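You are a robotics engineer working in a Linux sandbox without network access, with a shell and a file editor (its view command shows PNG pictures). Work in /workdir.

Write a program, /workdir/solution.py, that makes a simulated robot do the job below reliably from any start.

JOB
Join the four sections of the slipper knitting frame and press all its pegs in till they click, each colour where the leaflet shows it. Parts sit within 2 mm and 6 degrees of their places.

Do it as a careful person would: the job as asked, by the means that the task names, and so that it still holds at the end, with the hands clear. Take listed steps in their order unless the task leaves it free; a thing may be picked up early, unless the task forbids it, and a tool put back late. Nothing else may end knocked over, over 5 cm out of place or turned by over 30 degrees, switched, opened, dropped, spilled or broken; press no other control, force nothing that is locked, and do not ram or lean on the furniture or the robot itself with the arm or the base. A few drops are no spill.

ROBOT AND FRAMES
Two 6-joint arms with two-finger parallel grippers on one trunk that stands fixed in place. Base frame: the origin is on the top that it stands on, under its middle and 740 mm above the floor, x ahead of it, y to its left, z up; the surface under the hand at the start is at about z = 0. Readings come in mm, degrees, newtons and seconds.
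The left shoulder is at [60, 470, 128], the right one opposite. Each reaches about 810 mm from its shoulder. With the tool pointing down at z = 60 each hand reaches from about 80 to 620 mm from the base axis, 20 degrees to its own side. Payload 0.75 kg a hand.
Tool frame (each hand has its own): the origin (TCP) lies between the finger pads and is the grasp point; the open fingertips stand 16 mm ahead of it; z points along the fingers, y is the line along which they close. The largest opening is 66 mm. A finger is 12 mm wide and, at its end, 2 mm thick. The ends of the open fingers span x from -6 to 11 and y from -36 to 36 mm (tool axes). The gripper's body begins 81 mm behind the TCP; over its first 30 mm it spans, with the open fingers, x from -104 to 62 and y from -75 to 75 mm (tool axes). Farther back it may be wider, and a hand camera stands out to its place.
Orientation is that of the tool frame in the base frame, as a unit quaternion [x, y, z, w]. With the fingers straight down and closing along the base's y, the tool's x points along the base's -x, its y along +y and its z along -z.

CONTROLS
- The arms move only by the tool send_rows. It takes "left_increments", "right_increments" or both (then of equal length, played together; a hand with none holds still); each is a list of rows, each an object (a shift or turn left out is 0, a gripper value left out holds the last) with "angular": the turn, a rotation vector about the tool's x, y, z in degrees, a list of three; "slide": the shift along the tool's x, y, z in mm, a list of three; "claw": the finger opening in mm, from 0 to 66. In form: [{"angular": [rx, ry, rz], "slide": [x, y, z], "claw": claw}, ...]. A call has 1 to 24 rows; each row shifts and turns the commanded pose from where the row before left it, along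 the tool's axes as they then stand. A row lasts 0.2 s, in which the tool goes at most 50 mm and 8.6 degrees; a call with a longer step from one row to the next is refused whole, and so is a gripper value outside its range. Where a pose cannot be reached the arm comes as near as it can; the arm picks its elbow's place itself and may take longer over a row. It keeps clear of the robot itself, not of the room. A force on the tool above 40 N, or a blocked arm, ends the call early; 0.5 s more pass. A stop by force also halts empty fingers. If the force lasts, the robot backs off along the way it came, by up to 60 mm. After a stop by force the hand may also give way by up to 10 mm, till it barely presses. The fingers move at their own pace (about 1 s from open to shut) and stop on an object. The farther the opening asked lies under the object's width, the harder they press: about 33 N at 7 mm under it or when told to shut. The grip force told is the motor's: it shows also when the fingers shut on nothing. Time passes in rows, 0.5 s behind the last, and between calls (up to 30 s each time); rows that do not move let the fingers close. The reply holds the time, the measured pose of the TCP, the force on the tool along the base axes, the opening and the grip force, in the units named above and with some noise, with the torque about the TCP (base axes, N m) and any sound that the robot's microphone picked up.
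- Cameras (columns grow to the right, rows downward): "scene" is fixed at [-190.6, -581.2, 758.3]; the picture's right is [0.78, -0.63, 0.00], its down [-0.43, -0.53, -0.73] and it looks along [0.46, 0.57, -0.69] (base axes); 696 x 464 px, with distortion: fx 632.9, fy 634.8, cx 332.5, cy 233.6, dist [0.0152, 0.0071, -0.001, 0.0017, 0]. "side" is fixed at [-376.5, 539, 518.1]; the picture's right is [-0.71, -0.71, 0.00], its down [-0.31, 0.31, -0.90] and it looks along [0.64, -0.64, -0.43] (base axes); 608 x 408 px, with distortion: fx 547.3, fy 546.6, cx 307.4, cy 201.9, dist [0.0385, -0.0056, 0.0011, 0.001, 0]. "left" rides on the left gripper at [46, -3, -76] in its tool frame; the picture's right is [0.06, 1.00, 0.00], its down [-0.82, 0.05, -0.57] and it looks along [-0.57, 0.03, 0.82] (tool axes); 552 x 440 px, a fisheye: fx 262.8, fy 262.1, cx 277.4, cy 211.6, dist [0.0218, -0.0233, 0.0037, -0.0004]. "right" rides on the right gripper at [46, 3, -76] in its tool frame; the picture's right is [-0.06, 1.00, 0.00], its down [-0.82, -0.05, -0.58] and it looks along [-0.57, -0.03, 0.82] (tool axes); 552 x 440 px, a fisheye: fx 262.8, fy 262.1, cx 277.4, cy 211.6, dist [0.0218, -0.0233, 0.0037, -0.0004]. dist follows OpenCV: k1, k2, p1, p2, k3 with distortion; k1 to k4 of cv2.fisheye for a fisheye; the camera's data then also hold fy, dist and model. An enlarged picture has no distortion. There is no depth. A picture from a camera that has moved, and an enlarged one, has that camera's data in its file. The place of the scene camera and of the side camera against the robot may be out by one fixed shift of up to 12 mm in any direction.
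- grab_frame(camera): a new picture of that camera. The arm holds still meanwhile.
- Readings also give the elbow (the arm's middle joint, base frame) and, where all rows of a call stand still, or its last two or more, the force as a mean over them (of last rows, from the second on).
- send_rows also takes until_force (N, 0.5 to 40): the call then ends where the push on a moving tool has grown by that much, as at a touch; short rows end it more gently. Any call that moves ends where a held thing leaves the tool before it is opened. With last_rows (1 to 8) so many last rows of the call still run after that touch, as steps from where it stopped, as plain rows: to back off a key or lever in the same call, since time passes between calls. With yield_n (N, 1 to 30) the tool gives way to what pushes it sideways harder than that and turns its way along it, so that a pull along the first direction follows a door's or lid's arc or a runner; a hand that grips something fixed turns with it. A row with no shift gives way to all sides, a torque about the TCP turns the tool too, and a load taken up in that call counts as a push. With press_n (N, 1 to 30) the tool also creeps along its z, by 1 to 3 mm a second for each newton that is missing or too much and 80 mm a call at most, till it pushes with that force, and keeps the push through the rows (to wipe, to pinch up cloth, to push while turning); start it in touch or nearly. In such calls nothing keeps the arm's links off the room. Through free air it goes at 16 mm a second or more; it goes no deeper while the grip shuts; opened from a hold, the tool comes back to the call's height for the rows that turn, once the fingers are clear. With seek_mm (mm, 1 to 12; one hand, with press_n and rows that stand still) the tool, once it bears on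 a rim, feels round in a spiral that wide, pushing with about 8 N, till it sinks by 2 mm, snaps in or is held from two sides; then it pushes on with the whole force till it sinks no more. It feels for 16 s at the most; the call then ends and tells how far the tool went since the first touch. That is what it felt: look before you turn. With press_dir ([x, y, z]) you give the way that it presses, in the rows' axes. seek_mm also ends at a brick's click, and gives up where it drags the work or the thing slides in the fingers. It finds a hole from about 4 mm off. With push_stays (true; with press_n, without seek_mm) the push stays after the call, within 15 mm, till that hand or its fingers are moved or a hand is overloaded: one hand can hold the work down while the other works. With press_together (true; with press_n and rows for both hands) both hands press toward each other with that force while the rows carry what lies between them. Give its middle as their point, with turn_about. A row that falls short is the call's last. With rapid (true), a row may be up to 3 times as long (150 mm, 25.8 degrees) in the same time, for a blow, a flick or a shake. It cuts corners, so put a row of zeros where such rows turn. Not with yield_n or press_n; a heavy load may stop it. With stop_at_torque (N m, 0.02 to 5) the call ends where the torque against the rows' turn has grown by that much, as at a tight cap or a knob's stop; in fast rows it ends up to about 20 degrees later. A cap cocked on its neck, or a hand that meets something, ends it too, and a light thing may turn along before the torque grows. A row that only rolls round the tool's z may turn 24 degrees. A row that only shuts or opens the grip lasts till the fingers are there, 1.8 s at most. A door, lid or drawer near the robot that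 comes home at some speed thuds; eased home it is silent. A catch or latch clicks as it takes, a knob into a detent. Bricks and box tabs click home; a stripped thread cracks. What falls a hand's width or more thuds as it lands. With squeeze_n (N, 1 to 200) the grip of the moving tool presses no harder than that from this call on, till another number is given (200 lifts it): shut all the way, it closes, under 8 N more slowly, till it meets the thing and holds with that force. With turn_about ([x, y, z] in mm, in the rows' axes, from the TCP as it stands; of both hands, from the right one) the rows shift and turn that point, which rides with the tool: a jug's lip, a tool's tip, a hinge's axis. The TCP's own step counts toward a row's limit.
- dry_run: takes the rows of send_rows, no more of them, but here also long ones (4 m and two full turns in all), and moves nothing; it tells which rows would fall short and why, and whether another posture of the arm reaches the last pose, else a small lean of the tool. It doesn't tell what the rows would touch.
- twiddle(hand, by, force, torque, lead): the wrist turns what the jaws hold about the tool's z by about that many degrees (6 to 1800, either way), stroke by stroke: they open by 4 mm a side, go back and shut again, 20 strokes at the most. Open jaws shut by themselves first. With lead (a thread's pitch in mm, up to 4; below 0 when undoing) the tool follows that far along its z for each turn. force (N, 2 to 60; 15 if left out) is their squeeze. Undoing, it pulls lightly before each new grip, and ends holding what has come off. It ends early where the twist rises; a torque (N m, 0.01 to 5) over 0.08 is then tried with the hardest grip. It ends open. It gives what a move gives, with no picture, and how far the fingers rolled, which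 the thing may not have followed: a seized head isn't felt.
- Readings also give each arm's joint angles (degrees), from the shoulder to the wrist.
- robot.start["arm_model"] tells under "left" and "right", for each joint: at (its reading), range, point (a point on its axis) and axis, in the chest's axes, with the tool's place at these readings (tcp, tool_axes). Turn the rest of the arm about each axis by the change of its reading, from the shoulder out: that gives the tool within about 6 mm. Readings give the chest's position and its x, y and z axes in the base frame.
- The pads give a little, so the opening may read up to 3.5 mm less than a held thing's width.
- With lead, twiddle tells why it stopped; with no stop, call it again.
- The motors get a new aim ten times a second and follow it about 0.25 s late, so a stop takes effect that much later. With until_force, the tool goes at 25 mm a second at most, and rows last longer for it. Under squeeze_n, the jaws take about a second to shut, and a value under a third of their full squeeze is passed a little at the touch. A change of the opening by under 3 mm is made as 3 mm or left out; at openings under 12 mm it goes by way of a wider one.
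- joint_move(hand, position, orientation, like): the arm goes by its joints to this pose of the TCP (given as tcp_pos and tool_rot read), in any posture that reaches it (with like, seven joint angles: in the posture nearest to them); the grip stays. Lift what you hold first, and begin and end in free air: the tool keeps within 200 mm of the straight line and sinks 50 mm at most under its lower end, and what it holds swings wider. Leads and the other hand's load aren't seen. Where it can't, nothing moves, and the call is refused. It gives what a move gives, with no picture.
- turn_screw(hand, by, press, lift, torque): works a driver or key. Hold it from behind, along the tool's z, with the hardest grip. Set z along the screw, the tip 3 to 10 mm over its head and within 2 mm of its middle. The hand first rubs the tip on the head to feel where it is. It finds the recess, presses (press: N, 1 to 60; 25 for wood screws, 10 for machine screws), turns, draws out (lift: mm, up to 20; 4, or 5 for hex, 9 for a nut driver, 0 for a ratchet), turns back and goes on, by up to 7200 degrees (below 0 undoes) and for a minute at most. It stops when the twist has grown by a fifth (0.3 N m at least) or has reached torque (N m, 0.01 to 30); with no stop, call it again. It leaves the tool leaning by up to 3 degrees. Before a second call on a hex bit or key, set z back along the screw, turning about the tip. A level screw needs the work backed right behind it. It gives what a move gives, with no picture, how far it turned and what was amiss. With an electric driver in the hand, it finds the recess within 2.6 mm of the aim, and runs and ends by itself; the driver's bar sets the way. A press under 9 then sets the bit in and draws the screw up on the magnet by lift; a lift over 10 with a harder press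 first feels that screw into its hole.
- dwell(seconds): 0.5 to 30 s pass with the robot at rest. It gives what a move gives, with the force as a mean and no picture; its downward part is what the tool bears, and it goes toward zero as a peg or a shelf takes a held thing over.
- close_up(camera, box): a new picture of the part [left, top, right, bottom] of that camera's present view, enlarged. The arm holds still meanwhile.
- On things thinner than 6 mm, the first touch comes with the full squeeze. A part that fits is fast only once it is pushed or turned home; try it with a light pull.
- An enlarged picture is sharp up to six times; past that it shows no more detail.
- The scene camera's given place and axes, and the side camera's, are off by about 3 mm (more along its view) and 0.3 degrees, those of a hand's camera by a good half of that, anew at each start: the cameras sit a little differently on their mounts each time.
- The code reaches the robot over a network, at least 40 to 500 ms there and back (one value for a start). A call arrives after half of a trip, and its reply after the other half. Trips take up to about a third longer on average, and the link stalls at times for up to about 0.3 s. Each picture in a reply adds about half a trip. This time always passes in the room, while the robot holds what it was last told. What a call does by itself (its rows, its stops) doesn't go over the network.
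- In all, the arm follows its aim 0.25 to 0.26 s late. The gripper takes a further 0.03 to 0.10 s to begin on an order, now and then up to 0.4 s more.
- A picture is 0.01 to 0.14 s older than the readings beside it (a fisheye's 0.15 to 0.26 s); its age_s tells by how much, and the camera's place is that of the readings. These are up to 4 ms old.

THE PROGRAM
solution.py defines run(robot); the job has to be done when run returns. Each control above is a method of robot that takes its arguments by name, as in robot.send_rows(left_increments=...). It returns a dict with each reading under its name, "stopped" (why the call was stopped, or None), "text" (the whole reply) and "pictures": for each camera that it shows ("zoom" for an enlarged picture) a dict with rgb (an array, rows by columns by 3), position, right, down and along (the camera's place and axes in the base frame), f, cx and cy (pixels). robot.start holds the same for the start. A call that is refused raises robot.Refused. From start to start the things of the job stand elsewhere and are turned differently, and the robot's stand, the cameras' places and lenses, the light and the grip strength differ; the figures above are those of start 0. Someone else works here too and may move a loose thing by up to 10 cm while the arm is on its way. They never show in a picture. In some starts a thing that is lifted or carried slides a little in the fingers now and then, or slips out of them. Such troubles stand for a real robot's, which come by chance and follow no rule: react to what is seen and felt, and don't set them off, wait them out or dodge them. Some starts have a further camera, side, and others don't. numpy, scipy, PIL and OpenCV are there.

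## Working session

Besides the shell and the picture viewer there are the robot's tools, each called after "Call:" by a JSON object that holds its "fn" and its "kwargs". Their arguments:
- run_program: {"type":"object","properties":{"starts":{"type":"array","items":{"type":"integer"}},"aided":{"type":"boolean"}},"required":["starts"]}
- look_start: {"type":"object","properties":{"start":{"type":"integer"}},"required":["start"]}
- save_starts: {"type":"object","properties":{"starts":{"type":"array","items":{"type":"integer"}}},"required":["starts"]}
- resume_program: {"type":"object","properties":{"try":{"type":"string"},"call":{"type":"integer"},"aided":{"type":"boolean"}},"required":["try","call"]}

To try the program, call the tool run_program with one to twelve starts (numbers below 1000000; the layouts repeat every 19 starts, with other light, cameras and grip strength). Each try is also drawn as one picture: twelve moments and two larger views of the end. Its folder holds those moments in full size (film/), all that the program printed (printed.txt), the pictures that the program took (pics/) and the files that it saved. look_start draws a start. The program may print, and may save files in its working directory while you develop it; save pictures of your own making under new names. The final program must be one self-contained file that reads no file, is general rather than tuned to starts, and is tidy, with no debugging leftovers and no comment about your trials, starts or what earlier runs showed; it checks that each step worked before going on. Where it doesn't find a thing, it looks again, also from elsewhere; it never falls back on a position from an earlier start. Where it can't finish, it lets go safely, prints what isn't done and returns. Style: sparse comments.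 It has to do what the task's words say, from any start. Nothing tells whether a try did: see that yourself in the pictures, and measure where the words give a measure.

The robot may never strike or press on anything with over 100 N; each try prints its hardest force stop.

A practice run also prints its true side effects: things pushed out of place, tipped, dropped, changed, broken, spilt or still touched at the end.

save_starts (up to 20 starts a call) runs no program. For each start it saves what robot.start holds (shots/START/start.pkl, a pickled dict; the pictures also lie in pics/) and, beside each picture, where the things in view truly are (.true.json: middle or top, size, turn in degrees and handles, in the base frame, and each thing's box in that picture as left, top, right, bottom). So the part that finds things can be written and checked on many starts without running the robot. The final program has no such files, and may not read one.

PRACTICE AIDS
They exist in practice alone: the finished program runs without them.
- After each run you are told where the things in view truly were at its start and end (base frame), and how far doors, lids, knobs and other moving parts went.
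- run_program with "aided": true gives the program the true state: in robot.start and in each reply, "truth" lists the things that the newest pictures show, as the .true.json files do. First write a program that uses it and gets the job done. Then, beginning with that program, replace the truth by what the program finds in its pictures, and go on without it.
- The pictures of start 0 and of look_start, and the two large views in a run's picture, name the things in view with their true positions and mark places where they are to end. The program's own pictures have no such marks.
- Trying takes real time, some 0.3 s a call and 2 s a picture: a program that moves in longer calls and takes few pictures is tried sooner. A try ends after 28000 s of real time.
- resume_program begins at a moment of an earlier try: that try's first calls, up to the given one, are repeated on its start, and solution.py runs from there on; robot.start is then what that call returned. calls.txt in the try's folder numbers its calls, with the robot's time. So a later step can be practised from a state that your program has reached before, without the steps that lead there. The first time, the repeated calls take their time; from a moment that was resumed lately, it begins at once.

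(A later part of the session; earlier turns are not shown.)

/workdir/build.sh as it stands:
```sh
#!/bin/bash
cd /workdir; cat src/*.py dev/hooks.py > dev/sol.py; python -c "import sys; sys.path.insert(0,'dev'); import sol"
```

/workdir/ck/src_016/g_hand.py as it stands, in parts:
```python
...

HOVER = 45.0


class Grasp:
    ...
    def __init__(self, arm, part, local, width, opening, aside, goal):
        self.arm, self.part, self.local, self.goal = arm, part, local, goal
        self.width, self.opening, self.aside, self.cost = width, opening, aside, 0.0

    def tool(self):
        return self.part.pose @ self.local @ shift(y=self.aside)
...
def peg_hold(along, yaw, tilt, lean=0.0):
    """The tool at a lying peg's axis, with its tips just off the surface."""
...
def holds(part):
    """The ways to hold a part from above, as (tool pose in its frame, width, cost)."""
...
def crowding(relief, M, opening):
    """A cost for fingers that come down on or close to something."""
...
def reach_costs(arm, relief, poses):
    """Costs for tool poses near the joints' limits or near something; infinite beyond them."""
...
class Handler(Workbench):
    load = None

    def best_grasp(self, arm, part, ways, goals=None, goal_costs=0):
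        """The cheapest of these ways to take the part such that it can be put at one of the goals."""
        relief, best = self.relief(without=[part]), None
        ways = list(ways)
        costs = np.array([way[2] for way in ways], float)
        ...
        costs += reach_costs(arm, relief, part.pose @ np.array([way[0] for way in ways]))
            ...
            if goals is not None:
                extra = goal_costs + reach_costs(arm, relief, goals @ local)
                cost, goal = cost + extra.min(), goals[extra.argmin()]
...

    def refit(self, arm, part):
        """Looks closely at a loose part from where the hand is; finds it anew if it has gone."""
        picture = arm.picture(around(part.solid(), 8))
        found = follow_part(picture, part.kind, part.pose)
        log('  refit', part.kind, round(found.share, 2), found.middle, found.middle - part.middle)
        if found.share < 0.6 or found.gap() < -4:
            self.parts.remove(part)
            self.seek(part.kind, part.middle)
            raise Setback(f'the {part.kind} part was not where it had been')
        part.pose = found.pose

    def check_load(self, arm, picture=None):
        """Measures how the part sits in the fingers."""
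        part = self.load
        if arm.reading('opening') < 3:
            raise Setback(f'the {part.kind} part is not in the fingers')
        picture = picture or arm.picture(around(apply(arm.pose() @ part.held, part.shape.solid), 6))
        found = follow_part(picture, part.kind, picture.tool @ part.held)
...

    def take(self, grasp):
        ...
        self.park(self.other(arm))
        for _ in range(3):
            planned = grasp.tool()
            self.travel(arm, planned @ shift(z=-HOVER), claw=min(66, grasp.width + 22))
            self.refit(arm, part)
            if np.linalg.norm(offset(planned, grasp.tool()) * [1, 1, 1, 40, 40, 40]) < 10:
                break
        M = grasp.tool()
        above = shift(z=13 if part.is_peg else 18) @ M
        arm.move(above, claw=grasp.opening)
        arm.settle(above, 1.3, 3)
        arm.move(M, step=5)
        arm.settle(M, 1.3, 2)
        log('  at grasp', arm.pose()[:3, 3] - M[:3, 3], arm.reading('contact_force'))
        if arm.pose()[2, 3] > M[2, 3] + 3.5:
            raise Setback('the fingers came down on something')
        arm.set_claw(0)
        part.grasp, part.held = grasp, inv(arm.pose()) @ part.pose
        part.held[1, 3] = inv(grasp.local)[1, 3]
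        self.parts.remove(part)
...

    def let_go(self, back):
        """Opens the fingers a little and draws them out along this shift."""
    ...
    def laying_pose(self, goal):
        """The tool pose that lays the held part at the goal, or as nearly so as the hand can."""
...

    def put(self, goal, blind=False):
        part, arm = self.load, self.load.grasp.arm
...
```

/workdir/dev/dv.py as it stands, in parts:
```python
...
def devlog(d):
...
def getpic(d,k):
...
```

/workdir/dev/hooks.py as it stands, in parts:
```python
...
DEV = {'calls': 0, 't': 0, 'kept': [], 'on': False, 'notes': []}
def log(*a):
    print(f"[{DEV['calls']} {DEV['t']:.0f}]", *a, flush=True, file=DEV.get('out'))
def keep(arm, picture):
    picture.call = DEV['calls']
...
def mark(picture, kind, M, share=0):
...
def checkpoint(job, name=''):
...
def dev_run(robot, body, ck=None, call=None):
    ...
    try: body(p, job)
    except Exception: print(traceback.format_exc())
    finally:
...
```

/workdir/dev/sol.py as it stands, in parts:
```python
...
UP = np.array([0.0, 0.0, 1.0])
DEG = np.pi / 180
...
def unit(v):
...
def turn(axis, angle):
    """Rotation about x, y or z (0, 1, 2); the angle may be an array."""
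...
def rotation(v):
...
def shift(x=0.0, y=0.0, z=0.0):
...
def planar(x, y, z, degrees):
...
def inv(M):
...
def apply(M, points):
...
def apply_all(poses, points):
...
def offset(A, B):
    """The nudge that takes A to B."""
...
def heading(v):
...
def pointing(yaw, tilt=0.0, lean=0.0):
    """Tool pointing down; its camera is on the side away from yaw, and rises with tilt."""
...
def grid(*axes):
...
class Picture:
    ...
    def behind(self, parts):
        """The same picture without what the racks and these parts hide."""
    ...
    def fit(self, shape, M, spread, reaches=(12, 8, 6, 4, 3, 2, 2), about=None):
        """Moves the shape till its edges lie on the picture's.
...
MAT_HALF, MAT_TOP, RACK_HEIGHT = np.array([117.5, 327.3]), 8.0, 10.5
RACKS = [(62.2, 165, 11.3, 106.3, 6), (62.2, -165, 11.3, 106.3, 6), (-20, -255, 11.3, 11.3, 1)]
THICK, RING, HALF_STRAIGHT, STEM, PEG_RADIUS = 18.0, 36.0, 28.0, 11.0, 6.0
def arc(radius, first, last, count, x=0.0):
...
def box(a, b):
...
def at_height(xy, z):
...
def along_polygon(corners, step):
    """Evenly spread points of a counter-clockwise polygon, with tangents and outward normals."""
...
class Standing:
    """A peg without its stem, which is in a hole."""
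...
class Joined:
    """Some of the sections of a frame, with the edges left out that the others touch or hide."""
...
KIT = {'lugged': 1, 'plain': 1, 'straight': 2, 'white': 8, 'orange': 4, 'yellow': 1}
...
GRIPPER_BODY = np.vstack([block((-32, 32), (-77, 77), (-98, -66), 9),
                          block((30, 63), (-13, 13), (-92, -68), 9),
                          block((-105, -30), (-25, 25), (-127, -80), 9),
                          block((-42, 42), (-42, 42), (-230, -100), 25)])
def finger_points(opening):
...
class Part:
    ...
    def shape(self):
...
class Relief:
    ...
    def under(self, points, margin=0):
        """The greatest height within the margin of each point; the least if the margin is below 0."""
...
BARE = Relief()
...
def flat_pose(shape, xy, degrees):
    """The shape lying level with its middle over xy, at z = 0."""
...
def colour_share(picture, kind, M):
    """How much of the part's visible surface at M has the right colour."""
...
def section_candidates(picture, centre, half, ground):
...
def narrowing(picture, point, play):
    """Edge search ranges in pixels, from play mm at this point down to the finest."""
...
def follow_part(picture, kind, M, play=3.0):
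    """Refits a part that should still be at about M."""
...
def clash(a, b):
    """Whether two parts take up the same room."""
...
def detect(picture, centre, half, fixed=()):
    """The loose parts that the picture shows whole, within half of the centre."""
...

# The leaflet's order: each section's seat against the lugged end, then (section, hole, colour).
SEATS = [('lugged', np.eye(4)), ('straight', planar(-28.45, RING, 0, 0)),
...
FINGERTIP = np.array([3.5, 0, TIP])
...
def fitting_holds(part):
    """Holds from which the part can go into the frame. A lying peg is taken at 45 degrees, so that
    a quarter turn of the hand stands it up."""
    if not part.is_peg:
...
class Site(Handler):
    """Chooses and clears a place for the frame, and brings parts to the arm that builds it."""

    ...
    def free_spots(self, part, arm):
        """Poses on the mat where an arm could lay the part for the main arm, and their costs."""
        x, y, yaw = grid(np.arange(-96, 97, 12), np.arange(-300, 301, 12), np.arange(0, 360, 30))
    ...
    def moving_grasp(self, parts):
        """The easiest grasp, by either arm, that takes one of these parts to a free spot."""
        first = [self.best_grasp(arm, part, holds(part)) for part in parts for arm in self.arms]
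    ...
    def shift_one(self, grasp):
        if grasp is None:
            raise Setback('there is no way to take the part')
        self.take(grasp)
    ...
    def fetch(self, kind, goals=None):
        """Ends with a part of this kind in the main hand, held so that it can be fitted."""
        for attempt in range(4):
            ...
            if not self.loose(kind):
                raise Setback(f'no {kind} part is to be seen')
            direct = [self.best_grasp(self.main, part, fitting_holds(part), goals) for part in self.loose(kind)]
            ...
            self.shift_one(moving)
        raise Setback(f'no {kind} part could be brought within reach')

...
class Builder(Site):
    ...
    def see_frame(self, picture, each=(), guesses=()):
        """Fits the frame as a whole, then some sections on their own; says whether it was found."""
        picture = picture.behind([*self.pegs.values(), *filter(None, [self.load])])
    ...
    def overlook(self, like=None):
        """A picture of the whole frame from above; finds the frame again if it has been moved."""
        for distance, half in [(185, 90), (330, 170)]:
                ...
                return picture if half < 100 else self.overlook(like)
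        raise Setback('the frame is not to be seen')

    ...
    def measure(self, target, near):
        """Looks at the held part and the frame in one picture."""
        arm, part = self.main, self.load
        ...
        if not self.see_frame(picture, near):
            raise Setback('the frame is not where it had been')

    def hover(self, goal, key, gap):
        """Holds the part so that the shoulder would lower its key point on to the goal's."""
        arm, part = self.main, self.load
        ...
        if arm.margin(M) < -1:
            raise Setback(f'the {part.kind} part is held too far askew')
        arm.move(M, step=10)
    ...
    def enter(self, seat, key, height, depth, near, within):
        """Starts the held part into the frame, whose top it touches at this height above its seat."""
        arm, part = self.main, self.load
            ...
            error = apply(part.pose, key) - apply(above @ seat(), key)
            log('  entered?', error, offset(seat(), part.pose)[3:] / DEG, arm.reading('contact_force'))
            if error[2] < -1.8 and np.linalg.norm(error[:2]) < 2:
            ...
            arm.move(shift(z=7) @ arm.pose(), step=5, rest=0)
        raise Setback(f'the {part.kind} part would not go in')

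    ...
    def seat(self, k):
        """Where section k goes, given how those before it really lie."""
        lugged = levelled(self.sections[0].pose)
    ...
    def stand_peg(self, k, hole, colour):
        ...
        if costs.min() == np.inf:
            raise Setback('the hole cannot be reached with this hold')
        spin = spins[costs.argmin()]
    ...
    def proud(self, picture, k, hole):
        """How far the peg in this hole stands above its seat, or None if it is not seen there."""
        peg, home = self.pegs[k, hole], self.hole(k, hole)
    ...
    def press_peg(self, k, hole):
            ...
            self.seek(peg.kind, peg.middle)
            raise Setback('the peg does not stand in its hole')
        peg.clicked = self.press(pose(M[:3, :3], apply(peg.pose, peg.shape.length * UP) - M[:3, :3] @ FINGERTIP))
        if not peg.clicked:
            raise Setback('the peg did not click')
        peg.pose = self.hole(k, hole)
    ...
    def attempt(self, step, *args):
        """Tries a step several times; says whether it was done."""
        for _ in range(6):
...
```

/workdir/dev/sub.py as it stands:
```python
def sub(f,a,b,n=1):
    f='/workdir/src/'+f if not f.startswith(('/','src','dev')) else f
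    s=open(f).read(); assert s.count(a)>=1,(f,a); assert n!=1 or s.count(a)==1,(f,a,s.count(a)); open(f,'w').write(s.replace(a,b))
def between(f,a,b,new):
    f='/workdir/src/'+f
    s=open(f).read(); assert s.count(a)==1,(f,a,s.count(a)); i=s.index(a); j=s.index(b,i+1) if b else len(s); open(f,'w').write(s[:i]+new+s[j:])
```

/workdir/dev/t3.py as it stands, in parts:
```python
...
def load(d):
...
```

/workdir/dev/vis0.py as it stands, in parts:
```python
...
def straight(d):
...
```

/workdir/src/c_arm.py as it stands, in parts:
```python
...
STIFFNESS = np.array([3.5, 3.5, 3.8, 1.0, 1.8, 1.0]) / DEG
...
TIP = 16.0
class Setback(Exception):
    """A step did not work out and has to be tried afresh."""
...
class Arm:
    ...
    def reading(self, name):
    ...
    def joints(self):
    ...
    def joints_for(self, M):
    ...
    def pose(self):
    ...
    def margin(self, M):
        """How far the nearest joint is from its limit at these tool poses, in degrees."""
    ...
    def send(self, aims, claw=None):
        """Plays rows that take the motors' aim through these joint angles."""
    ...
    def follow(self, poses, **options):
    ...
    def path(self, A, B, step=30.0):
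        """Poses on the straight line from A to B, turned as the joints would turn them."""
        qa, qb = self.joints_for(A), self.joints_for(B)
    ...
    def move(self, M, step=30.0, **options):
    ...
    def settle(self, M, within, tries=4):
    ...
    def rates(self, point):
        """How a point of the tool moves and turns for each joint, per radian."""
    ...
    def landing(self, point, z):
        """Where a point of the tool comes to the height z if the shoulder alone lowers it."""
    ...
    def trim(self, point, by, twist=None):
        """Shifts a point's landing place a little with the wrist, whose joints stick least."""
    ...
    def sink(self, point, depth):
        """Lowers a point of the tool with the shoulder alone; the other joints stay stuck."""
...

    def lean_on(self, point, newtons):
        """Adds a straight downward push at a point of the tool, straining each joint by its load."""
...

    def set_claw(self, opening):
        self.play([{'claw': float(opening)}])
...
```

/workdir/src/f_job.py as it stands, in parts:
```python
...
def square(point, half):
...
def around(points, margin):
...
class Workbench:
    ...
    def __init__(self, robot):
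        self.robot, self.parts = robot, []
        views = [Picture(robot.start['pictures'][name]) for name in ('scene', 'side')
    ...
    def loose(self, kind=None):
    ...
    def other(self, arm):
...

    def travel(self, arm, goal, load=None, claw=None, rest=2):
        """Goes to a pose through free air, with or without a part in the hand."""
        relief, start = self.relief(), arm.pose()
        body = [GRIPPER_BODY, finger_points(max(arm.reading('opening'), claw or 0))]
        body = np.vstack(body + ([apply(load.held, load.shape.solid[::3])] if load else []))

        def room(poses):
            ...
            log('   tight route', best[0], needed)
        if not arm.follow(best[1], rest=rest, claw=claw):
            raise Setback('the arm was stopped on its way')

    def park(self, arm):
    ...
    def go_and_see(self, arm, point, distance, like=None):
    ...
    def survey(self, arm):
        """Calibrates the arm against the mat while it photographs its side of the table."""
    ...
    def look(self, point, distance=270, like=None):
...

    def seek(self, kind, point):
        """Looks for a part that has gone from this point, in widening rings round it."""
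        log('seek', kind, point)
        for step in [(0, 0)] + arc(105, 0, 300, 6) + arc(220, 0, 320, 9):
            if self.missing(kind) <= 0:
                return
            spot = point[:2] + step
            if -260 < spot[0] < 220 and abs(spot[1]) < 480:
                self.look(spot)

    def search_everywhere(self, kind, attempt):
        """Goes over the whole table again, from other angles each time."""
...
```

```bash
cd /workdir; PYTHONPATH=dev python - <<'EOF'
from sub import *
F='f_job.py'
sub(F,"self.robot, self.parts = robot, []","self.robot, self.parts, self.load = robot, [], None")
sub(F,'''    def travel(self, arm, goal, load=None, claw=None, rest=2):
        """Goes to a pose through free air, with or without a part in the hand."""
        relief, start = self.relief(), arm.pose()
        body = [GRIPPER_BODY, finger_points(max(arm.reading('opening'), claw or 0))]
        body = np.vstack(body + ([apply(load.held, load.shape.solid[::3])] if load else []))
''','''    def carries(self, arm):
        return self.load is not None and self.load.grasp.arm is arm

    def travel(self, arm, goal, claw=None, rest=2):
        """Goes to a pose through free air, with or without a part in the hand."""
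        relief, start = self.relief(), arm.pose()
        body = np.vstack([GRIPPER_BODY, finger_points(max(arm.reading('opening'), claw or 0))])
        if self.carries(arm):
            body, claw = np.vstack([body, apply(self.load.held, self.load.shape.solid[::3])]), None
''')
sub(F,'''        if not arm.follow(best[1], rest=rest, claw=claw):
            raise Setback('the arm was stopped on its way')
''','''        arm.follow(best[1], rest=rest, claw=claw)
''')
between(F,"    def seek(self","    def search_everywhere",'''    def seek(self, kind, point):
        """Looks for a part that has gone from this point, there and then all round it."""
        log('seek', kind, point)
        missing = self.missing(kind)
        for step in [(0, 0)] + arc(110, 0, 300, 6):
            spot = point[:2] + step
            if 0 < missing <= self.missing(kind) and -260 < spot[0] < 220 and abs(spot[1]) < 480:
                self.look(spot)

''')
G='g_hand.py'
sub(G,"    load = None\n\n","")
sub(G,"def best_grasp(self, arm, part, ways, goals=None, goal_costs=0):","def best_grasp(self, arm, part, ways, goals=None, goal_costs=lambda tools: 0):")
sub(G,"extra = goal_costs + reach_costs(arm, relief, goals @ local)","extra = goal_costs(goals @ local) + reach_costs(arm, relief, goals @ local)")
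sub(G,"        self.width, self.opening, self.aside, self.cost = width, opening, aside, 0.0\n","        self.width, self.opening, self.aside, self.cost = width, opening, aside, 0.0\n        self.origin = part.middle\n")
between(G,"    def refit(self","    def check_load",'''    def refit(self, arm, part):
        """Looks closely at a loose part from where the hand is; finds it anew if it has gone."""
        others = [other for other in self.parts if other is not part]
        found = [follow_part(arm.picture(around(part.solid(), 8)).behind(others), part.kind, part.pose)]
        if found[0].share < 0.75 or found[0].gap() < -4:
            picture = arm.picture(around(part.solid(), 35))
            found += [new for new in detect(picture, part.middle, 60, [p for p in others if p.fitted])
                      if new.kind == part.kind and not any(clash(new, other) for other in others)]
        log('  refit', part.kind, [(round(f.share, 2), round(f.gap(), 1), f.middle - part.middle) for f in found])
        found = [new for new in found if new.share > 0.55 and new.gap() > -4]
        if not found:
            self.parts.remove(part)
            self.seek(part.kind, part.middle)
            raise Setback(f'the {part.kind} part was not where it had been')
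        part.pose = max(found, key=lambda new: new.share - np.linalg.norm(new.middle - part.middle) / 300).pose

''')
between(G,"        for _ in range(3):\n            planned","        arm.set_claw(0)",'''        planned = grasp.tool()
        self.travel(arm, planned @ shift(z=-HOVER), claw=min(66, grasp.width + 22))
        self.refit(arm, part)
        M = grasp.tool()
        if np.linalg.norm(offset(planned, M) * [1, 1, 1, 40, 40, 40]) > 12:
            raise Setback(f'the {part.kind} part has shifted')
        above = shift(z=13 if part.is_peg else 18) @ M
        arm.move(above, claw=grasp.opening)
        arm.settle(above, 1.3, 3)
        arm.move(M, step=5)
        arm.settle(M, 1.3, 2)
        if arm.pose()[2, 3] > M[2, 3] + 1.3:
            arm.sink(FINGERTIP, min(3, arm.pose()[2, 3] - M[2, 3]))
        log('  at grasp', arm.pose()[:3, 3] - M[:3, 3], arm.reading('contact_force'))
        if arm.pose()[2, 3] > M[2, 3] + 4:
            raise Setback('the fingers came down on something')
''')
sub(G,"HOVER = 45.0\n","HOVER = 45.0\nFINGERTIP = np.array([3.5, 0, TIP])\n")
between(G,"    def put(self",None,'''    def put(self, goal, look=True):
        part, arm = self.load, self.load.grasp.arm
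        self.travel(arm, shift(z=30) @ self.laying_pose(goal))
        if look:
            self.check_load(arm)
        M = self.laying_pose(goal)
        arm.move(shift(z=6) @ M, step=12)
        arm.move(shift(z=-0.5) @ M, step=3)
        log('  down', arm.pose()[:3, 3] - M[:3, 3], arm.reading('contact_force'))
        self.let_go(22 * UP)
        part.pose = shift(*(apply(goal, part.shape.middle) - part.middle) * UP) @ part.pose
        arm.move(M @ shift(z=-HOVER), claw=min(66, part.grasp.width + 22))
        self.refit(arm, part)
''')
EOF
cat > src/h_build.py <<'EOF'


# ---------------------------------------------------------------- the frame

# The leaflet's order: each section's seat against the lugged end, then (section, hole) and colour.
SEATS = [('lugged', np.eye(4)), ('straight', planar(-28.45, RING, 0, 0)),
         ('straight', planar(-28.45, -RING, 0, 0)), ('plain', planar(-56.9, 0, 0, 180))]
END_COLOURS = ['orange', 'white', 'white', 'orange']
PEGS = {**{(0, n): colour for n, colour in enumerate(END_COLOURS)},
        **{(k, n): 'white' for k in (1, 2) for n in (0, 1)},
        **{(3, n): colour for n, colour in enumerate(END_COLOURS)}, (0, 4): 'yellow'}
FRAME_MIDDLE, FRAME_HALF = np.array([-16.5, 0, THICK]), np.array([87.5, 47])


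def footprint(site, margin):
    return apply(site, at_height(box(*FRAME_HALF + margin), 0) + FRAME_MIDDLE)[:, :2]


def in_footprint(site, points, margin):
    return (np.abs((apply(inv(site), points) - FRAME_MIDDLE)[:, :2]) < FRAME_HALF + margin).all(1).any()


def levelled(M):
    return planar(*M[:3, 3], heading(M[:, 0]))


def fitting_holds(part):
    """Holds from which the part can go into the frame. A lying peg is taken at 45 degrees, so that
    a quarter turn of the hand stands it up."""
    if not part.is_peg:
        return list(holds(part))
    along = 26.8 if part.shape.length > 40 else 20.5
    return [(peg_hold(along, 180, -45, lean), 12.2, abs(lean) / 4) for lean in (0, -10, 10)]


class Site(Handler):
    """Chooses and clears a place for the frame, and brings parts to the arm that builds it."""

    def __init__(self, robot):
        super().__init__(robot)
        self.main, self.site, self.searches = None, None, 0

    def choose_site(self):
        racks = np.vstack([at_height(along_polygon(box(a, b), 10)[0] + (x, y), 0) for x, y, a, b, _ in RACKS])
        solids = [part.solid() for part in self.loose() if part.kind != 'lugged']
        centre_line = (self.arms[0].shoulder[1] + self.arms[1].shoulder[1]) / 2
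        options = []
        for arm, x, y, yaw in product(self.arms, (-58, -42, -26, -10), range(-225, 226, 10), (90, -90)):
            site = planar(x, y, MAT_TOP, yaw) @ shift(x=-FRAME_MIDDLE[0])
            reach = np.linalg.norm(footprint(site, -10) - arm.shoulder[:2], axis=1)
            if not in_footprint(site, racks, 12):
                cost = 6 * sum(in_footprint(site, solid, 18) for solid in solids)
                cost += 0.5 * max(0, reach.max() - 440) + 0.5 * max(0, 215 - reach.min())
                cost += 0.15 * max(0, 200 - abs(y - centre_line)) + 0.01 * abs(x + 42)
                options.append((cost, arm, site))
        cost, self.main, self.site = min(options, key=lambda option: option[0])
        log('site', self.main.side, self.site[:2, 3], heading(self.site[:, 0]), 'cost', cost)

    def free_spots(self, part, arm, near):
        """Poses on the mat where an arm could lay the part for the main arm, and their costs."""
        x, y, yaw = grid(np.arange(-96, 97, 12), np.arange(-300, 301, 12), np.arange(0, 360, 30))
        level = flat_pose(part.shape, (0, 0), 0)
        level = shift(z=-apply(level, part.shape.solid)[:, 2].min()) @ level
        spots = pose(turn(2, yaw * DEG), np.c_[x, y, 0 * x + MAT_TOP]) @ level
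        spots = spots[np.hypot(x - arm.shoulder[0], y - arm.shoulder[1]) < 590]
        relief = self.relief([part], [(footprint(self.site, 18), 60)])
        points = apply_all(spots, part.shape.solid[::11])
        free = ((relief.under(points, 10) <= MAT_TOP) & (np.abs(points[..., :2]) < MAT_HALF - 5).all(-1)).all(1)
        spots, points = spots[free], points[free]
        costs = 4 * (relief.under(points, 20) > MAT_TOP).any(1)
        costs = costs + 0.012 * np.linalg.norm(spots[:, :2, 3] - near[:2], axis=1)
        costs += np.min([reach_costs(self.main, relief, spots @ way[0])
                         for way in sorted(fitting_holds(part), key=lambda way: way[2])[:2 - part.is_peg]], 0)
        for user, easy in [(arm, 530), (self.main, 560)]:
            costs += np.maximum(0, np.linalg.norm((points.mean(1) - user.shoulder)[:, :2], axis=1) - easy) / 12
        best = np.argsort(costs)[:150]
        return spots[best], costs[best]

    def moving_grasp(self, parts):
        """The easiest grasp, by either arm, that takes one of these parts to a free spot."""
        first = [self.best_grasp(arm, part, holds(part)) for part in parts for arm in self.arms]
        best = None
        for grasp in sorted(filter(None, first), key=lambda grasp: grasp.cost)[:3]:
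            arm, part = grasp.arm, grasp.part
            if best is None or grasp.cost + 4 < best.cost:
                spots, costs = self.free_spots(part, arm, part.middle)
                grasp = len(spots) and self.best_grasp(arm, part, holds(part), spots, lambda tools: costs)
                best = min(filter(None, [best, grasp]), key=lambda grasp: grasp.cost, default=None)
        return best

    def shift_one(self, grasp):
        if grasp is None:
            raise Setback('there is no way to take the part')
        self.take(grasp)
        self.put(grasp.goal)
        grasp.part.failures = 0

    def clear_site(self, margin, but=None):
        for _ in range(12):
            parts = [p for p in self.loose() if p.kind != but and in_footprint(self.site, p.solid(), margin)]
            if not parts:
                return
            self.shift_one(self.moving_grasp(parts))

    def fetch(self, kind, *goals):
        """Ends with a part of this kind in the main hand, held so that it can be fitted."""
        for attempt in range(4):
            if not self.loose(kind):
                self.searches += 1
                self.search_everywhere(kind, self.searches)
            if not self.loose(kind):
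                raise Setback(f'no {kind} part is to be seen')
            direct = [self.best_grasp(self.main, part, fitting_holds(part), *goals) for part in self.loose(kind)]
            direct = min(filter(None, direct), default=None, key=lambda grasp: grasp.cost
                         + np.linalg.norm(grasp.origin - apply(self.site, FRAME_MIDDLE)) / 100)
            moving = None if direct and direct.cost < 10 + 5 * attempt else self.moving_grasp(self.loose(kind))
            if direct and (moving is None or direct.cost < moving.cost + 2):
                self.take(direct)
                return direct.goal
            self.shift_one(moving)
        raise Setback(f'no {kind} part could be brought within reach')

    def free_hands(self):
        """Lifts the hands, and lays down what they hold or looks for it if it has fallen."""
        part, fell_at = self.load, None
        if part and part.grasp.arm.reading('opening') < 3:
            self.load, fell_at = None, part.grasp.arm.pose()[:3, 3]
        for arm in self.arms:
            if arm.pose()[2, 3] < 90:
                arm.move(shift(z=35) @ arm.pose(), step=10)
        if self.load:
            arm = part.grasp.arm
            spots, costs = self.free_spots(part, arm, part.grasp.origin)
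            costs = costs.clip(0, 50) + reach_costs(arm, self.relief(), spots @ part.grasp.local)
            self.put(spots[costs.argmin()], look=False)
        elif part:
            self.seek(part.kind, fell_at)


class Builder(Site):
    def __init__(self, robot):
        super().__init__(robot)
        self.sections, self.pegs = [], {}

    # ------------------------------------------------------------ seeing the frame

    def home(self, hole):
        """The pose of a peg that is fully in this hole."""
        section = self.sections[hole[0]]
        return section.pose @ shift(*section.shape.holes[hole[1]], THICK - STEM)

    def move_frame(self, parts, by):
        for k, section in enumerate(self.sections):
            if section in parts:
                for part in [section] + [peg for hole, peg in self.pegs.items() if hole[0] == k]:
                    part.pose = by @ part.pose
        self.site = planar(*self.sections[0].pose[:2, 3], MAT_TOP, heading(self.sections[0].pose[:, 0]))

    def see_frame(self, picture, each=(), guesses=()):
        """Fits the frame as a whole, then some sections on their own; says whether it was found."""
        picture = picture.behind([*self.pegs.values(), *filter(None, [self.load])])
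        M = self.sections[0].pose
        whole, best = Joined(self.sections, self.sections, M), (M, 0)
        for guess in [M, *guesses] + [shift(x, y) @ M for r in (4, 9) for x, y in arc(r, 0, 300, 6)]:
            best = max(best, picture.fit(whole, levelled(guess), (5, 5, 2, 0.005, 0.005, 0.1),
                                         narrowing(picture, M[:3, 3], 3.5))[:2], key=lambda fit: fit[1])
            if best[1] > 0.75:
                break
        log('  frame', round(best[1], 2), offset(M, best[0]) / [1, 1, 1, DEG, DEG, DEG])
        if best[1] < 0.5:
            return False
        self.move_frame(self.sections, best[0] @ inv(M))
        for section in each:
            M, section.share, _ = picture.fit(Joined([section], self.sections, section.pose), section.pose,
                                              (0.5, 0.5, 0.05, 0.001, 0.001, 0.015),
                                              narrowing(picture, M[:3, 3], 1.5))
            log('    ', section.kind, round(section.share, 2), offset(section.pose, M) / [1, 1, 1, DEG, DEG, DEG])
            if section.share > 0.6:
                self.move_frame([section], M @ inv(section.pose))
        for section in self.sections:
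            mark(picture, section.kind, section.pose, best[1])
        return True

    def overlook(self, like=None):
        """A picture of the whole frame from above; finds the frame again if it has been moved."""
        for distance, half in [(185, 90), (330, 170), (185, 90)]:
            middle = apply(self.sections[0].pose, FRAME_MIDDLE)
            self.go_and_see(self.main, middle, distance, like)
            picture = self.main.picture(square(middle, half))
            guesses = [poses[0] @ planar(0, 0, 0, flip) @ inv(section.pose) @ self.sections[0].pose
                       for kind, poses in (section_candidates(picture, middle, half, BARE) if half > 100 else ())
                       for section in self.sections if section.kind == kind
                       for flip in ((0, 180) if kind == 'straight' else (0,))]
            if self.see_frame(picture, self.sections, guesses) and half < 100:
                return picture
        raise Setback('the frame is not to be seen')

    def see_peg(self, picture, hole):
        """How far the peg in this hole stands above its seat, or None if it is not seen there."""
        peg, home, eye = self.pegs[hole], self.home(hole), picture.camera[:3, 3]
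        picture = picture.behind([other for other in self.pegs.values()
                                  if np.linalg.norm(other.middle - eye) < np.linalg.norm(peg.middle - eye) - 3])
        leans = [(0, 0)] + arc(4 * DEG, 0, 300, 6) + arc(9 * DEG, 0, 315, 8)
        best = (home, 0)
        for guess in [home, shift(z=4) @ home] + [home @ pose(rotation([a, b, 0]), 8 * UP) for a, b in leans]:
            best = max(best, picture.fit(Standing(peg.shape), guess, (0.4, 0.4, 3, 0.03, 0.03, 0.01),
                                         narrowing(picture, home[:3, 3], 1.5))[:2], key=lambda fit: fit[1])
        M, share = best
        mark(picture, peg.kind, M, share)
        log('  peg', hole, round(share, 2), offset(home, M) / [1, 1, 1, DEG, DEG, DEG])
        if share < 0.55 or colour_share(picture, peg.kind, M) < 0.4:
            return None
        peg.pose = M
        return M[2, 3] - home[2, 3]

    # ------------------------------------------------------------ putting a held part in

    def measure(self, target, near):
        """Looks at the held part and the frame in one picture."""
        arm, part = self.main, self.load
        solid = apply(arm.pose() @ part.held, part.shape.solid)
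        picture = arm.picture(np.vstack([around(solid, 5), square(target, 42)]))
        self.check_load(arm, picture)
        if not self.see_frame(picture, near):
            raise Setback('the frame is not where it had been')

    def hover(self, goal, key, gap):
        """Holds the part so that the shoulder would lower its key point on to the goal's."""
        arm, part = self.main, self.load
        velocity = arm.rates(apply(part.held, key))[0][:, 1]
        M = shift(*velocity * gap / velocity[2]) @ goal @ inv(part.held)
        if arm.margin(M) < -1 or self.relief().room(apply(M, GRIPPER_BODY), 2) < gap + 2:
            raise Setback(f'the {part.kind} part is held too far askew')
        arm.move(M, step=10)
        arm.settle(M, 2.0, 2)

    def line_up(self, goal, key, within):
        arm, part = self.main, self.load
        point, target = apply(part.held, key), apply(goal, key)
        for k in range(10):
            miss = target - arm.landing(point, target[2])
            error = offset(arm.pose() @ part.held, goal)[3:] / DEG
            gap = apply(arm.pose(), point)[2] - target[2]
            log('  miss', miss[:2], error, round(gap, 1))
            if np.linalg.norm(miss) > 4 or np.hypot(*error[:2]) > 2.5 or not 1.2 < gap < 8:
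                self.hover(goal, key, 4)
            elif np.linalg.norm(miss) + 0.5 * abs(error[2]) * (not part.is_peg) > within + 0.03 * k:
                arm.trim(point, miss, None if part.is_peg else error[2] * DEG)
            else:
                break

    def enter(self, seat, key, height, depth, near, within):
        """Starts the held part into the frame, whose top it touches at this height above its seat."""
        arm, part = self.main, self.load
        above = shift(z=height)
        M = shift(z=12) @ above @ seat() @ inv(part.held)
        body = np.vstack([finger_points(part.grasp.width), apply(part.held, part.shape.solid)])
        lift = max(0, 14 - self.relief().room(apply(M, body), 12))
        self.travel(arm, shift(z=lift) @ M)
        self.measure(apply(above @ seat(), key), near)
        for attempt in range(6):
            self.hover(above @ seat(), key, 4.5)
            self.measure(apply(above @ seat(), key), near)
            dither = shift(*arc(0.35 * (attempt > 1), 0, 270, 4)[attempt % 4])
            self.line_up(dither @ above @ seat(), key, within)
            point, top = apply(part.held, key), apply(above @ seat(), key)
            arm.sink(point, apply(arm.pose(), point)[2] - top[2] + depth)
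            self.measure(top, near)
            error = apply(part.pose, key) - apply(above @ seat(), key)
            log('  entered?', error, offset(seat(), part.pose)[3:] / DEG, arm.reading('contact_force'))
            if error[2] < -1.8 and np.linalg.norm(error[:2]) < 2:
                return
            arm.move(shift(z=7) @ arm.pose(), step=5, rest=0)
        raise Setback(f'the {part.kind} part would not go in')

    # ------------------------------------------------------------ sections

    def seat(self, k):
        """Where section k goes, given how those before it really lie."""
        lugged = levelled(self.sections[0].pose)
        if k == 3:
            a, b = (apply(straight.pose, [-HALF_STRAIGHT - 0.45, 0, 0]) for straight in self.sections[1:3])
            return planar(*((a + b) / 2)[:2], lugged[2, 3], heading(a - b) + 90)
        swing = offset(lugged @ SEATS[1][1], self.sections[1].pose)[5] if k == 2 else 0
        pivot = shift(x=HALF_STRAIGHT - 3.5)
        return lugged @ SEATS[k][1] @ pivot @ planar(0, 0, 0, np.clip(swing / DEG, -1, 1)) @ inv(pivot)

    def lay_first(self):
        self.clear_site(18, but='lugged')
        self.fetch('lugged', self.site[None])
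        part = self.load
        self.put(self.site)
        part.fitted = True
        self.sections.append(part)
        self.move_frame([], np.eye(4))

    def fetch_straight(self, seat):
        """Takes a straight either way round, but so that the camera will be over the lugged end."""
        goal = self.fetch('straight', seat @ pose(turn(2, np.array([0, np.pi])), np.zeros(3)),
                          lambda tools: np.where(tools[:, :3, 0] @ seat[:3, 0] > 0, 0, np.inf))
        part, flip = self.load, inv(seat) @ goal
        part.held, part.grasp.local = part.held @ flip, flip @ part.grasp.local

    def join(self, k):
        kind, arm = SEATS[k][0], self.main
        self.clear_site(10)
        if kind == 'straight':
            self.fetch_straight(self.seat(k))
        else:
            self.fetch(kind, self.seat(k)[None])
        part, key = self.load, np.array([HALF_STRAIGHT - 3.5 if kind == 'straight' else -3.5, 0, 0])
        self.enter(lambda: self.seat(k), key, THICK, 3.2, self.sections[1:] if k == 3 else (), 0.45)
        arm.move(self.seat(k) @ inv(part.held), step=3)
        for newtons in (7, 7, 7):
            arm.lean_on(apply(part.held, key), newtons)
            self.measure(apply(self.seat(k), key), ())
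            proud = (apply(part.pose, key) - apply(self.seat(k), key))[2]
            log('  seated', offset(self.seat(k), part.pose) / [1, 1, 1, DEG, DEG, DEG], arm.reading('contact_force'))
            if proud < 2:
                break
        else:
            raise Setback(f'the {kind} section has stuck in its joint')
        arm.follow([arm.pose()])
        seen = part.pose
        self.let_go(26 * UP)
        part.pose, part.fitted = levelled(shift(z=self.seat(k)[2, 3] - seen[2, 3]) @ seen), True
        self.sections.append(part)

    def check_joints(self):
        """Looks the sections over; those from the first that is out of its seat on count as loose."""
        self.overlook()
        log('  joined', [offset(self.sections[0].pose @ SEATS[n][1], s.pose) / [1, 1, 1, DEG, DEG, DEG] for n, s in enumerate(self.sections)][1:])
        for k, section in enumerate(self.sections):
            error = offset(self.sections[0].pose @ SEATS[k][1], section.pose)
            if k and (section.share < 0.5 or np.linalg.norm(error[:3]) > 4 or abs(error[5]) > 5 * DEG):
                for part in self.sections[k:]:
                    part.fitted = False
                del self.sections[k:]
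                raise Setback(f'the {section.kind} section is not in its seat')

    def add_section(self, k):
        while len(self.sections) <= k:
            if self.sections:
                self.join(len(self.sections))
            else:
                self.lay_first()
        self.check_joints()

    # ------------------------------------------------------------ pegs

    def stand_peg(self, hole):
        arm = self.main
        self.clear_site(4)
        self.fetch(PEGS[hole])
        part, relief, clicks = self.load, self.relief(), arm.clicks
        spins = pose(turn(2, np.arange(0, 360, 10) * DEG), np.zeros(3))
        poses = shift(z=5) @ levelled(self.home(hole)) @ spins @ inv(part.held)
        inward = unit((apply(self.site, FRAME_MIDDLE) - self.home(hole)[:3, 3])[:2])
        costs = reach_costs(arm, relief, poses) - 2.5 * unit(poses[:, :2, 2]) @ inward
        costs += [crowding(relief, M, 26) + crowding(relief, M, 16) for M in poses]
        costs += 0.01 * np.abs(arm.joints_for(poses) - arm.joints()).max(1) / DEG
        log('  spin', costs.argmin() * 10, costs.min().round(1))
        if costs.min() == np.inf:
            raise Setback('the hole cannot be reached with this hold')
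        spin = spins[costs.argmin()]
        self.enter(lambda: levelled(self.home(hole)) @ spin, np.zeros(3), STEM, 5.5,
                   [self.sections[hole[0]]], 0.6)
        if DEV.get('lean'):
            arm.lean_on(part.held[:3, 3], DEV['lean'])
            self.measure(self.home(hole)[:3, 3], ())
            log('  leaned', offset(self.home(hole), part.pose)[:3], offset(levelled(self.home(hole)) @ spin, part.pose)[3:] / DEG, arm.reading('contact_force'))
            arm.follow([arm.pose()])
        self.let_go(14 * UP - 22 * arm.pose()[:3, 2])
        part.pose, part.fitted, part.clicked = shift(z=8) @ self.home(hole), True, arm.clicks > clicks
        self.pegs[hole] = part

    def press_pose(self, point):
        R = pointing(*grid(np.arange(-180, 180, 15), [0]))
        poses = pose(R, point - R @ FINGERTIP)
        costs = reach_costs(self.main, self.relief(), poses)
        costs += 0.02 * np.abs(self.main.joints_for(poses) - self.main.joints()).max(1) / DEG
        inward = unit((apply(self.site, FRAME_MIDDLE) - point)[:2])
        return poses[(costs - 1.5 * poses[:, :2, 0] @ inward).argmin()]

    def inspect_peg(self, hole):
        """Looks at a peg from straight above it, and gives its height over its seat."""
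        arm, peg = self.main, self.pegs[hole]
        for like in (None, (heading(self.site[:, 0]), 25), (heading(self.site[:, 1]), -20)):
            if like is None:
                self.travel(arm, shift(z=25) @ self.press_pose(apply(peg.pose, peg.shape.length * UP)), claw=44)
                picture = arm.picture(np.vstack([around(peg.solid(), 8), square(self.home(hole)[:3, 3], 42)]))
                if not self.see_frame(picture, [self.sections[hole[0]]]):
                    raise Setback('the frame is not where it had been')
            proud = self.see_peg(self.overlook(like) if like else picture, hole)
            if proud is not None:
                return proud
        self.parts.remove(self.pegs.pop(hole))
        self.seek(peg.kind, peg.middle)
        raise Setback('the peg does not stand in its hole')

    def press(self, head, axis):
        """Pushes down on a peg's head with the shut fingertips, ever harder, till a click is heard."""
        arm, clicks = self.main, self.main.clicks
        M = self.press_pose(head)
        if np.linalg.norm(offset(arm.pose(), shift(z=25) @ M) * [1, 1, 1, 40, 40, 40]) > 20:
            self.travel(arm, shift(z=25) @ M)
        arm.move(shift(z=4) @ M, claw=0)
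        arm.settle(shift(z=4) @ M, 1.3, 3)
        try:
            arm.sink(FINGERTIP, arm.pose()[2, 3] - M[2, 3] + 1)
            for newtons in (10, 7, 6, 6, 5, 4, 4, 4):
                if arm.clicks == clicks:
                    arm.lean_on(FINGERTIP, newtons, DEV.get('gain', 0) * (axis - apply(arm.pose(), FINGERTIP))[:2])
                    log('  push', apply(arm.pose(), FINGERTIP) - np.r_[axis[:2], head[2]], arm.reading('contact_force'), arm.reply.get('heard'))
        except Stopped as stop:
            log('  stopped', stop)
        arm.follow([shift(z=dz) @ arm.pose() for dz in (0, 8, 16, 28)], rest=1)
        return arm.clicks > clicks

    def fit_peg(self, hole):
        if hole not in self.pegs:
            self.stand_peg(hole)
        peg = self.pegs[hole]
        proud = self.inspect_peg(hole)
        if proud > 2 or not peg.clicked:
            head, axis = apply(peg.pose, peg.shape.length * UP), self.home(hole)[:3, 3]
            peg.clicked |= self.press(head + (axis - head) * [0.5, 0.5, 0], axis)
            if not peg.clicked and (proud > 2 or self.inspect_peg(hole) > 2):
                raise Setback('the peg did not click')
        peg.pose, peg.clicked = self.home(hole), True

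    def check_pegs(self):
        """Looks the pegs over from two sides, and sees to those that are not plainly home."""
        doubtful = list(self.pegs)
        for turned, tilt in [(90, 30), (-90, 30), (90, -20), (-90, -20)]:
            if doubtful:
                picture = self.overlook((heading(self.site[:, 0]) + turned, tilt))
                heights = {hole: self.see_peg(picture, hole) for hole in doubtful}
                doubtful = [hole for hole, proud in heights.items() if proud is None or proud > 2]
        for hole in doubtful:
            self.fit_peg(hole)

    # ------------------------------------------------------------ the whole job

    def attempt(self, step, *args):
        """Tries a step several times; says whether it was done."""
        for attempt in range(10):
            try:
                if attempt:
                    self.free_hands()
                    if self.sections:
                        self.overlook()
                log('STEP', step.__name__, args)
                step(*args)
                checkpoint(self)
                return True
            except (Setback, self.robot.Refused) as trouble:
                setback(trouble)
        return False

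    def build(self):
        if not self.arms[1].sightings:
            for arm in self.arms:
                self.survey(arm)
            checkpoint(self)
        if not self.sections:
            log({kind: self.missing(kind) for kind in KIT})
            self.choose_site()
        for k in range(len(self.sections), 4):
            if not self.attempt(self.add_section, k):
                return
        for hole in PEGS:
            if hole not in self.pegs or not self.pegs[hole].clicked:
                self.attempt(self.fit_peg, hole)
        self.attempt(self.check_pegs)
        for arm in self.arms:
            self.park(arm)
        log('DONE')
EOF
PYTHONPATH=dev python - <<'EOF'
from sub import *
C='c_arm.py'
between(C,"    def lean_on","    def set_claw",'''    def lean_on(self, point, newtons, aside=(0, 0)):
        """Adds a straight downward push at a point of the tool, straining each joint by its load."""
        step = -newtons * 1e-3 * self.rates(point)[0][2] / STIFFNESS
        step += self.joints_for(shift(*aside) @ self.pose()) - self.joints_for(self.pose())
        count, self.strained = int(newtons / 3) + 1, True
        self.send([self.aim + step * min(1, k / count) for k in range(1, count + 3)])

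''')
s=open('dev/hooks.py').read()
s=s.replace("def keep(","""class Abort(Exception): pass
def setback(trouble):
    log('SETBACK', str(trouble)[:150]); DEV['setbacks'] = DEV.get('setbacks', 0) + 1
    if DEV['setbacks'] > DEV.get('most', 6) or DEV['t'] > DEV.get('until', 3000): raise Abort('too many setbacks')
def keep(""")
s=s.replace("    except Exception: print","    except Abort as e: print('ABORT', e)\n    except Exception: print")
open('dev/hooks.py','w').write(s)
EOF
./build.sh
cat > dev/t15.py <<'EOF'
from dv import *
import time
# see_peg on recorded pictures
for d,ck,calls,holes in [('../runs/016_start8',261,[286],[(0,0),(0,1)]),('../runs/016_start0',420,[443],[(0,0),(0,1),(0,2)]),('../runs/016_start0',387,[411],[(0,0),(0,1)])]:
    D=devlog(d);job,_,_=pickle.load(open(f'{d}/ck_{ck:04d}.pkl','rb'));job.load=None
    for c in calls:
        p=getpic(d,[k for k in D['kept'] if k['call']==c][0])
        job.pegs[holes[-1]]=Part('white',shift(z=8)@job.home(holes[-1]))
        job.see_frame(p,[job.sections[0]])
        for h in holes:
            t=time.time();print(job.see_peg(p,h),time.time()-t)
EOF
cd dev; python t15.py
```

```text
[0 0]   frame 0.77 [ 0.08  1.23 -0.47 -0.16  0.22  1.01]
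[0 0]      lugged 0.87 [ 0.   -0.   -0.    0.   -0.01 -0.02]
[0 0]   peg (0, 0) 0.84 [-0.26  0.17  3.09 -1.55  2.41 -0.08]
3.0892875252155765 0.19675970077514648
[0 0]   peg (0, 1) 0.83 [-0.26  0.12 11.99  4.    0.12  0.  ]
11.98448447228693 0.19216442108154297
[0 0]   frame 0.77 [ 0.74 -0.63 -0.01  0.02 -0.11  0.29]
[0 0]      lugged 0.93 [ 0.03 -0.07  0.01 -0.01 -0.01  0.08]
[0 0]   peg (0, 0) 0.93 [-0.34  0.12  1.27 -1.02  1.9  -0.  ]
1.2646038606646677 0.19095969200134277
[0 0]   peg (0, 1) 0.46 [ 0.03 -0.02  7.21 -3.64  0.77 -0.03]
None 0.2003309726715088
[0 0]   peg (0, 2) 0.9 [-0.39  0.03  9.14  1.52 -3.17 -0.01]
9.130733480206072 0.1982436180114746
[0 0]   frame 0.89 [-0.14  1.42 -0.3  -0.35 -0.12  0.57]
[0 0]      lugged 0.99 [ 0.   -0.05  0.02 -0.   -0.02  0.04]
[0 0]   peg (0, 0) 0.86 [-0.3  -0.04  2.07 -1.92  2.54 -0.09]
2.0713369155150065 0.19859838485717773
[0 0]   peg (0, 1) 0.85 [-0.32  0.1   9.18  2.42  0.01  0.  ]
9.172951332684573 0.19980955123901367
```

```bash
cd /workdir; PYTHONPATH=dev python - <<'EOF'
from sub import *
H='h_build.py'
between(H,"        leans = [(0, 0)] + arc","        mark(picture, peg.kind",'''        shape, reaches = Standing(peg.shape), narrowing(picture, home[:3, 3], 1.5)
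        fits = [picture.fit(shape, shift(z=z) @ home, (0.3, 0.3, 0.5, 0.003, 0.003, 0.01), reaches) for z in (0, 4)]
        fits += [picture.fit(shape, home @ pose(rotation([a, b, 0]), 8 * UP), (0.3, 0.3, 0.3, 0.03, 0.03, 0.01), reaches)
                 for a, b in [(0, 0)] + arc(4 * DEG, 0, 300, 6) + arc(9 * DEG, 0, 315, 8)]
        log('     ', [(round(f[1], 2), round(f[0][2, 3] - home[2, 3], 1)) for f in fits[:2] + [max(fits[2:], key=lambda fit: fit[1])]])
        M, share, _ = max(fits, key=lambda fit: fit[1])
''')
EOF
./build.sh; cd dev; python t15.py
```

```text
[0 0]   frame 0.77 [ 0.08  1.23 -0.47 -0.16  0.22  1.01]
[0 0]      lugged 0.87 [ 0.   -0.   -0.    0.   -0.01 -0.02]
[0 0]       [(np.float64(0.4), np.float64(0.2)), (np.float64(0.19), np.float64(4.0)), (np.float64(0.48), np.float64(8.0))]
[0 0]   peg (0, 0) 0.48 [ 0.12 -0.01  7.96 -4.42  0.8  -0.03]
None 0.20786070823669434
[0 0]       [(np.float64(0.23), np.float64(0.1)), (np.float64(0.16), np.float64(3.9)), (np.float64(0.46), np.float64(8.1))]
[0 0]   peg (0, 1) 0.46 [ 0.15 -0.04  8.09  4.36  0.6   0.02]
None 0.2071218490600586
[0 0]   frame 0.77 [ 0.74 -0.63 -0.01  0.02 -0.11  0.29]
[0 0]      lugged 0.93 [ 0.03 -0.07  0.01 -0.01 -0.01  0.08]
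[0 0]       [(np.float64(0.5), np.float64(0.2)), (np.float64(0.2), np.float64(3.8)), (np.float64(0.46), np.float64(8.0))]
[0 0]   peg (0, 0) 0.5 [ 0.17 -0.    0.19  0.01  0.02 -0.  ]
None 0.19505548477172852
[0 0]       [(np.float64(0.37), np.float64(0.1)), (np.float64(0.17), np.float64(3.8)), (np.float64(0.42), np.float64(8.0))]
[0 0]   peg (0, 1) 0.42 [ 0.03  0.02  7.97 -3.85  0.5  -0.02]
None 0.21036529541015625
[0 0]       [(np.float64(0.34), np.float64(0.0)), (np.float64(0.27), np.float64(4.1)), (np.float64(0.92), np.float64(8.2))]
[0 0]   peg (0, 2) 0.92 [-0.23  0.04  8.21  1.66 -2.93 -0.  ]
8.204927441827849 0.20097088813781738
[0 0]   frame 0.89 [-0.14  1.42 -0.3  -0.35 -0.12  0.57]
[0 0]      lugged 0.99 [ 0.   -0.05  0.02 -0.   -0.02  0.04]
[0 0]       [(np.float64(0.49), np.float64(0.1)), (np.float64(0.36), np.float64(3.7)), (np.float64(0.41), np.float64(8.0))]
[0 0]   peg (0, 0) 0.49 [ 0.35  0.01  0.11 -0.    0.   -0.  ]
None 0.20571112632751465
[0 0]       [(np.float64(0.23), np.float64(-0.1)), (np.float64(0.38), np.float64(4.1)), (np.float64(0.85), np.float64(8.2))]
[0 0]   peg (0, 1) 0.85 [-0.15  0.07  8.2   2.65  0.24  0.01]
8.195835038279082 0.20426321029663086
```

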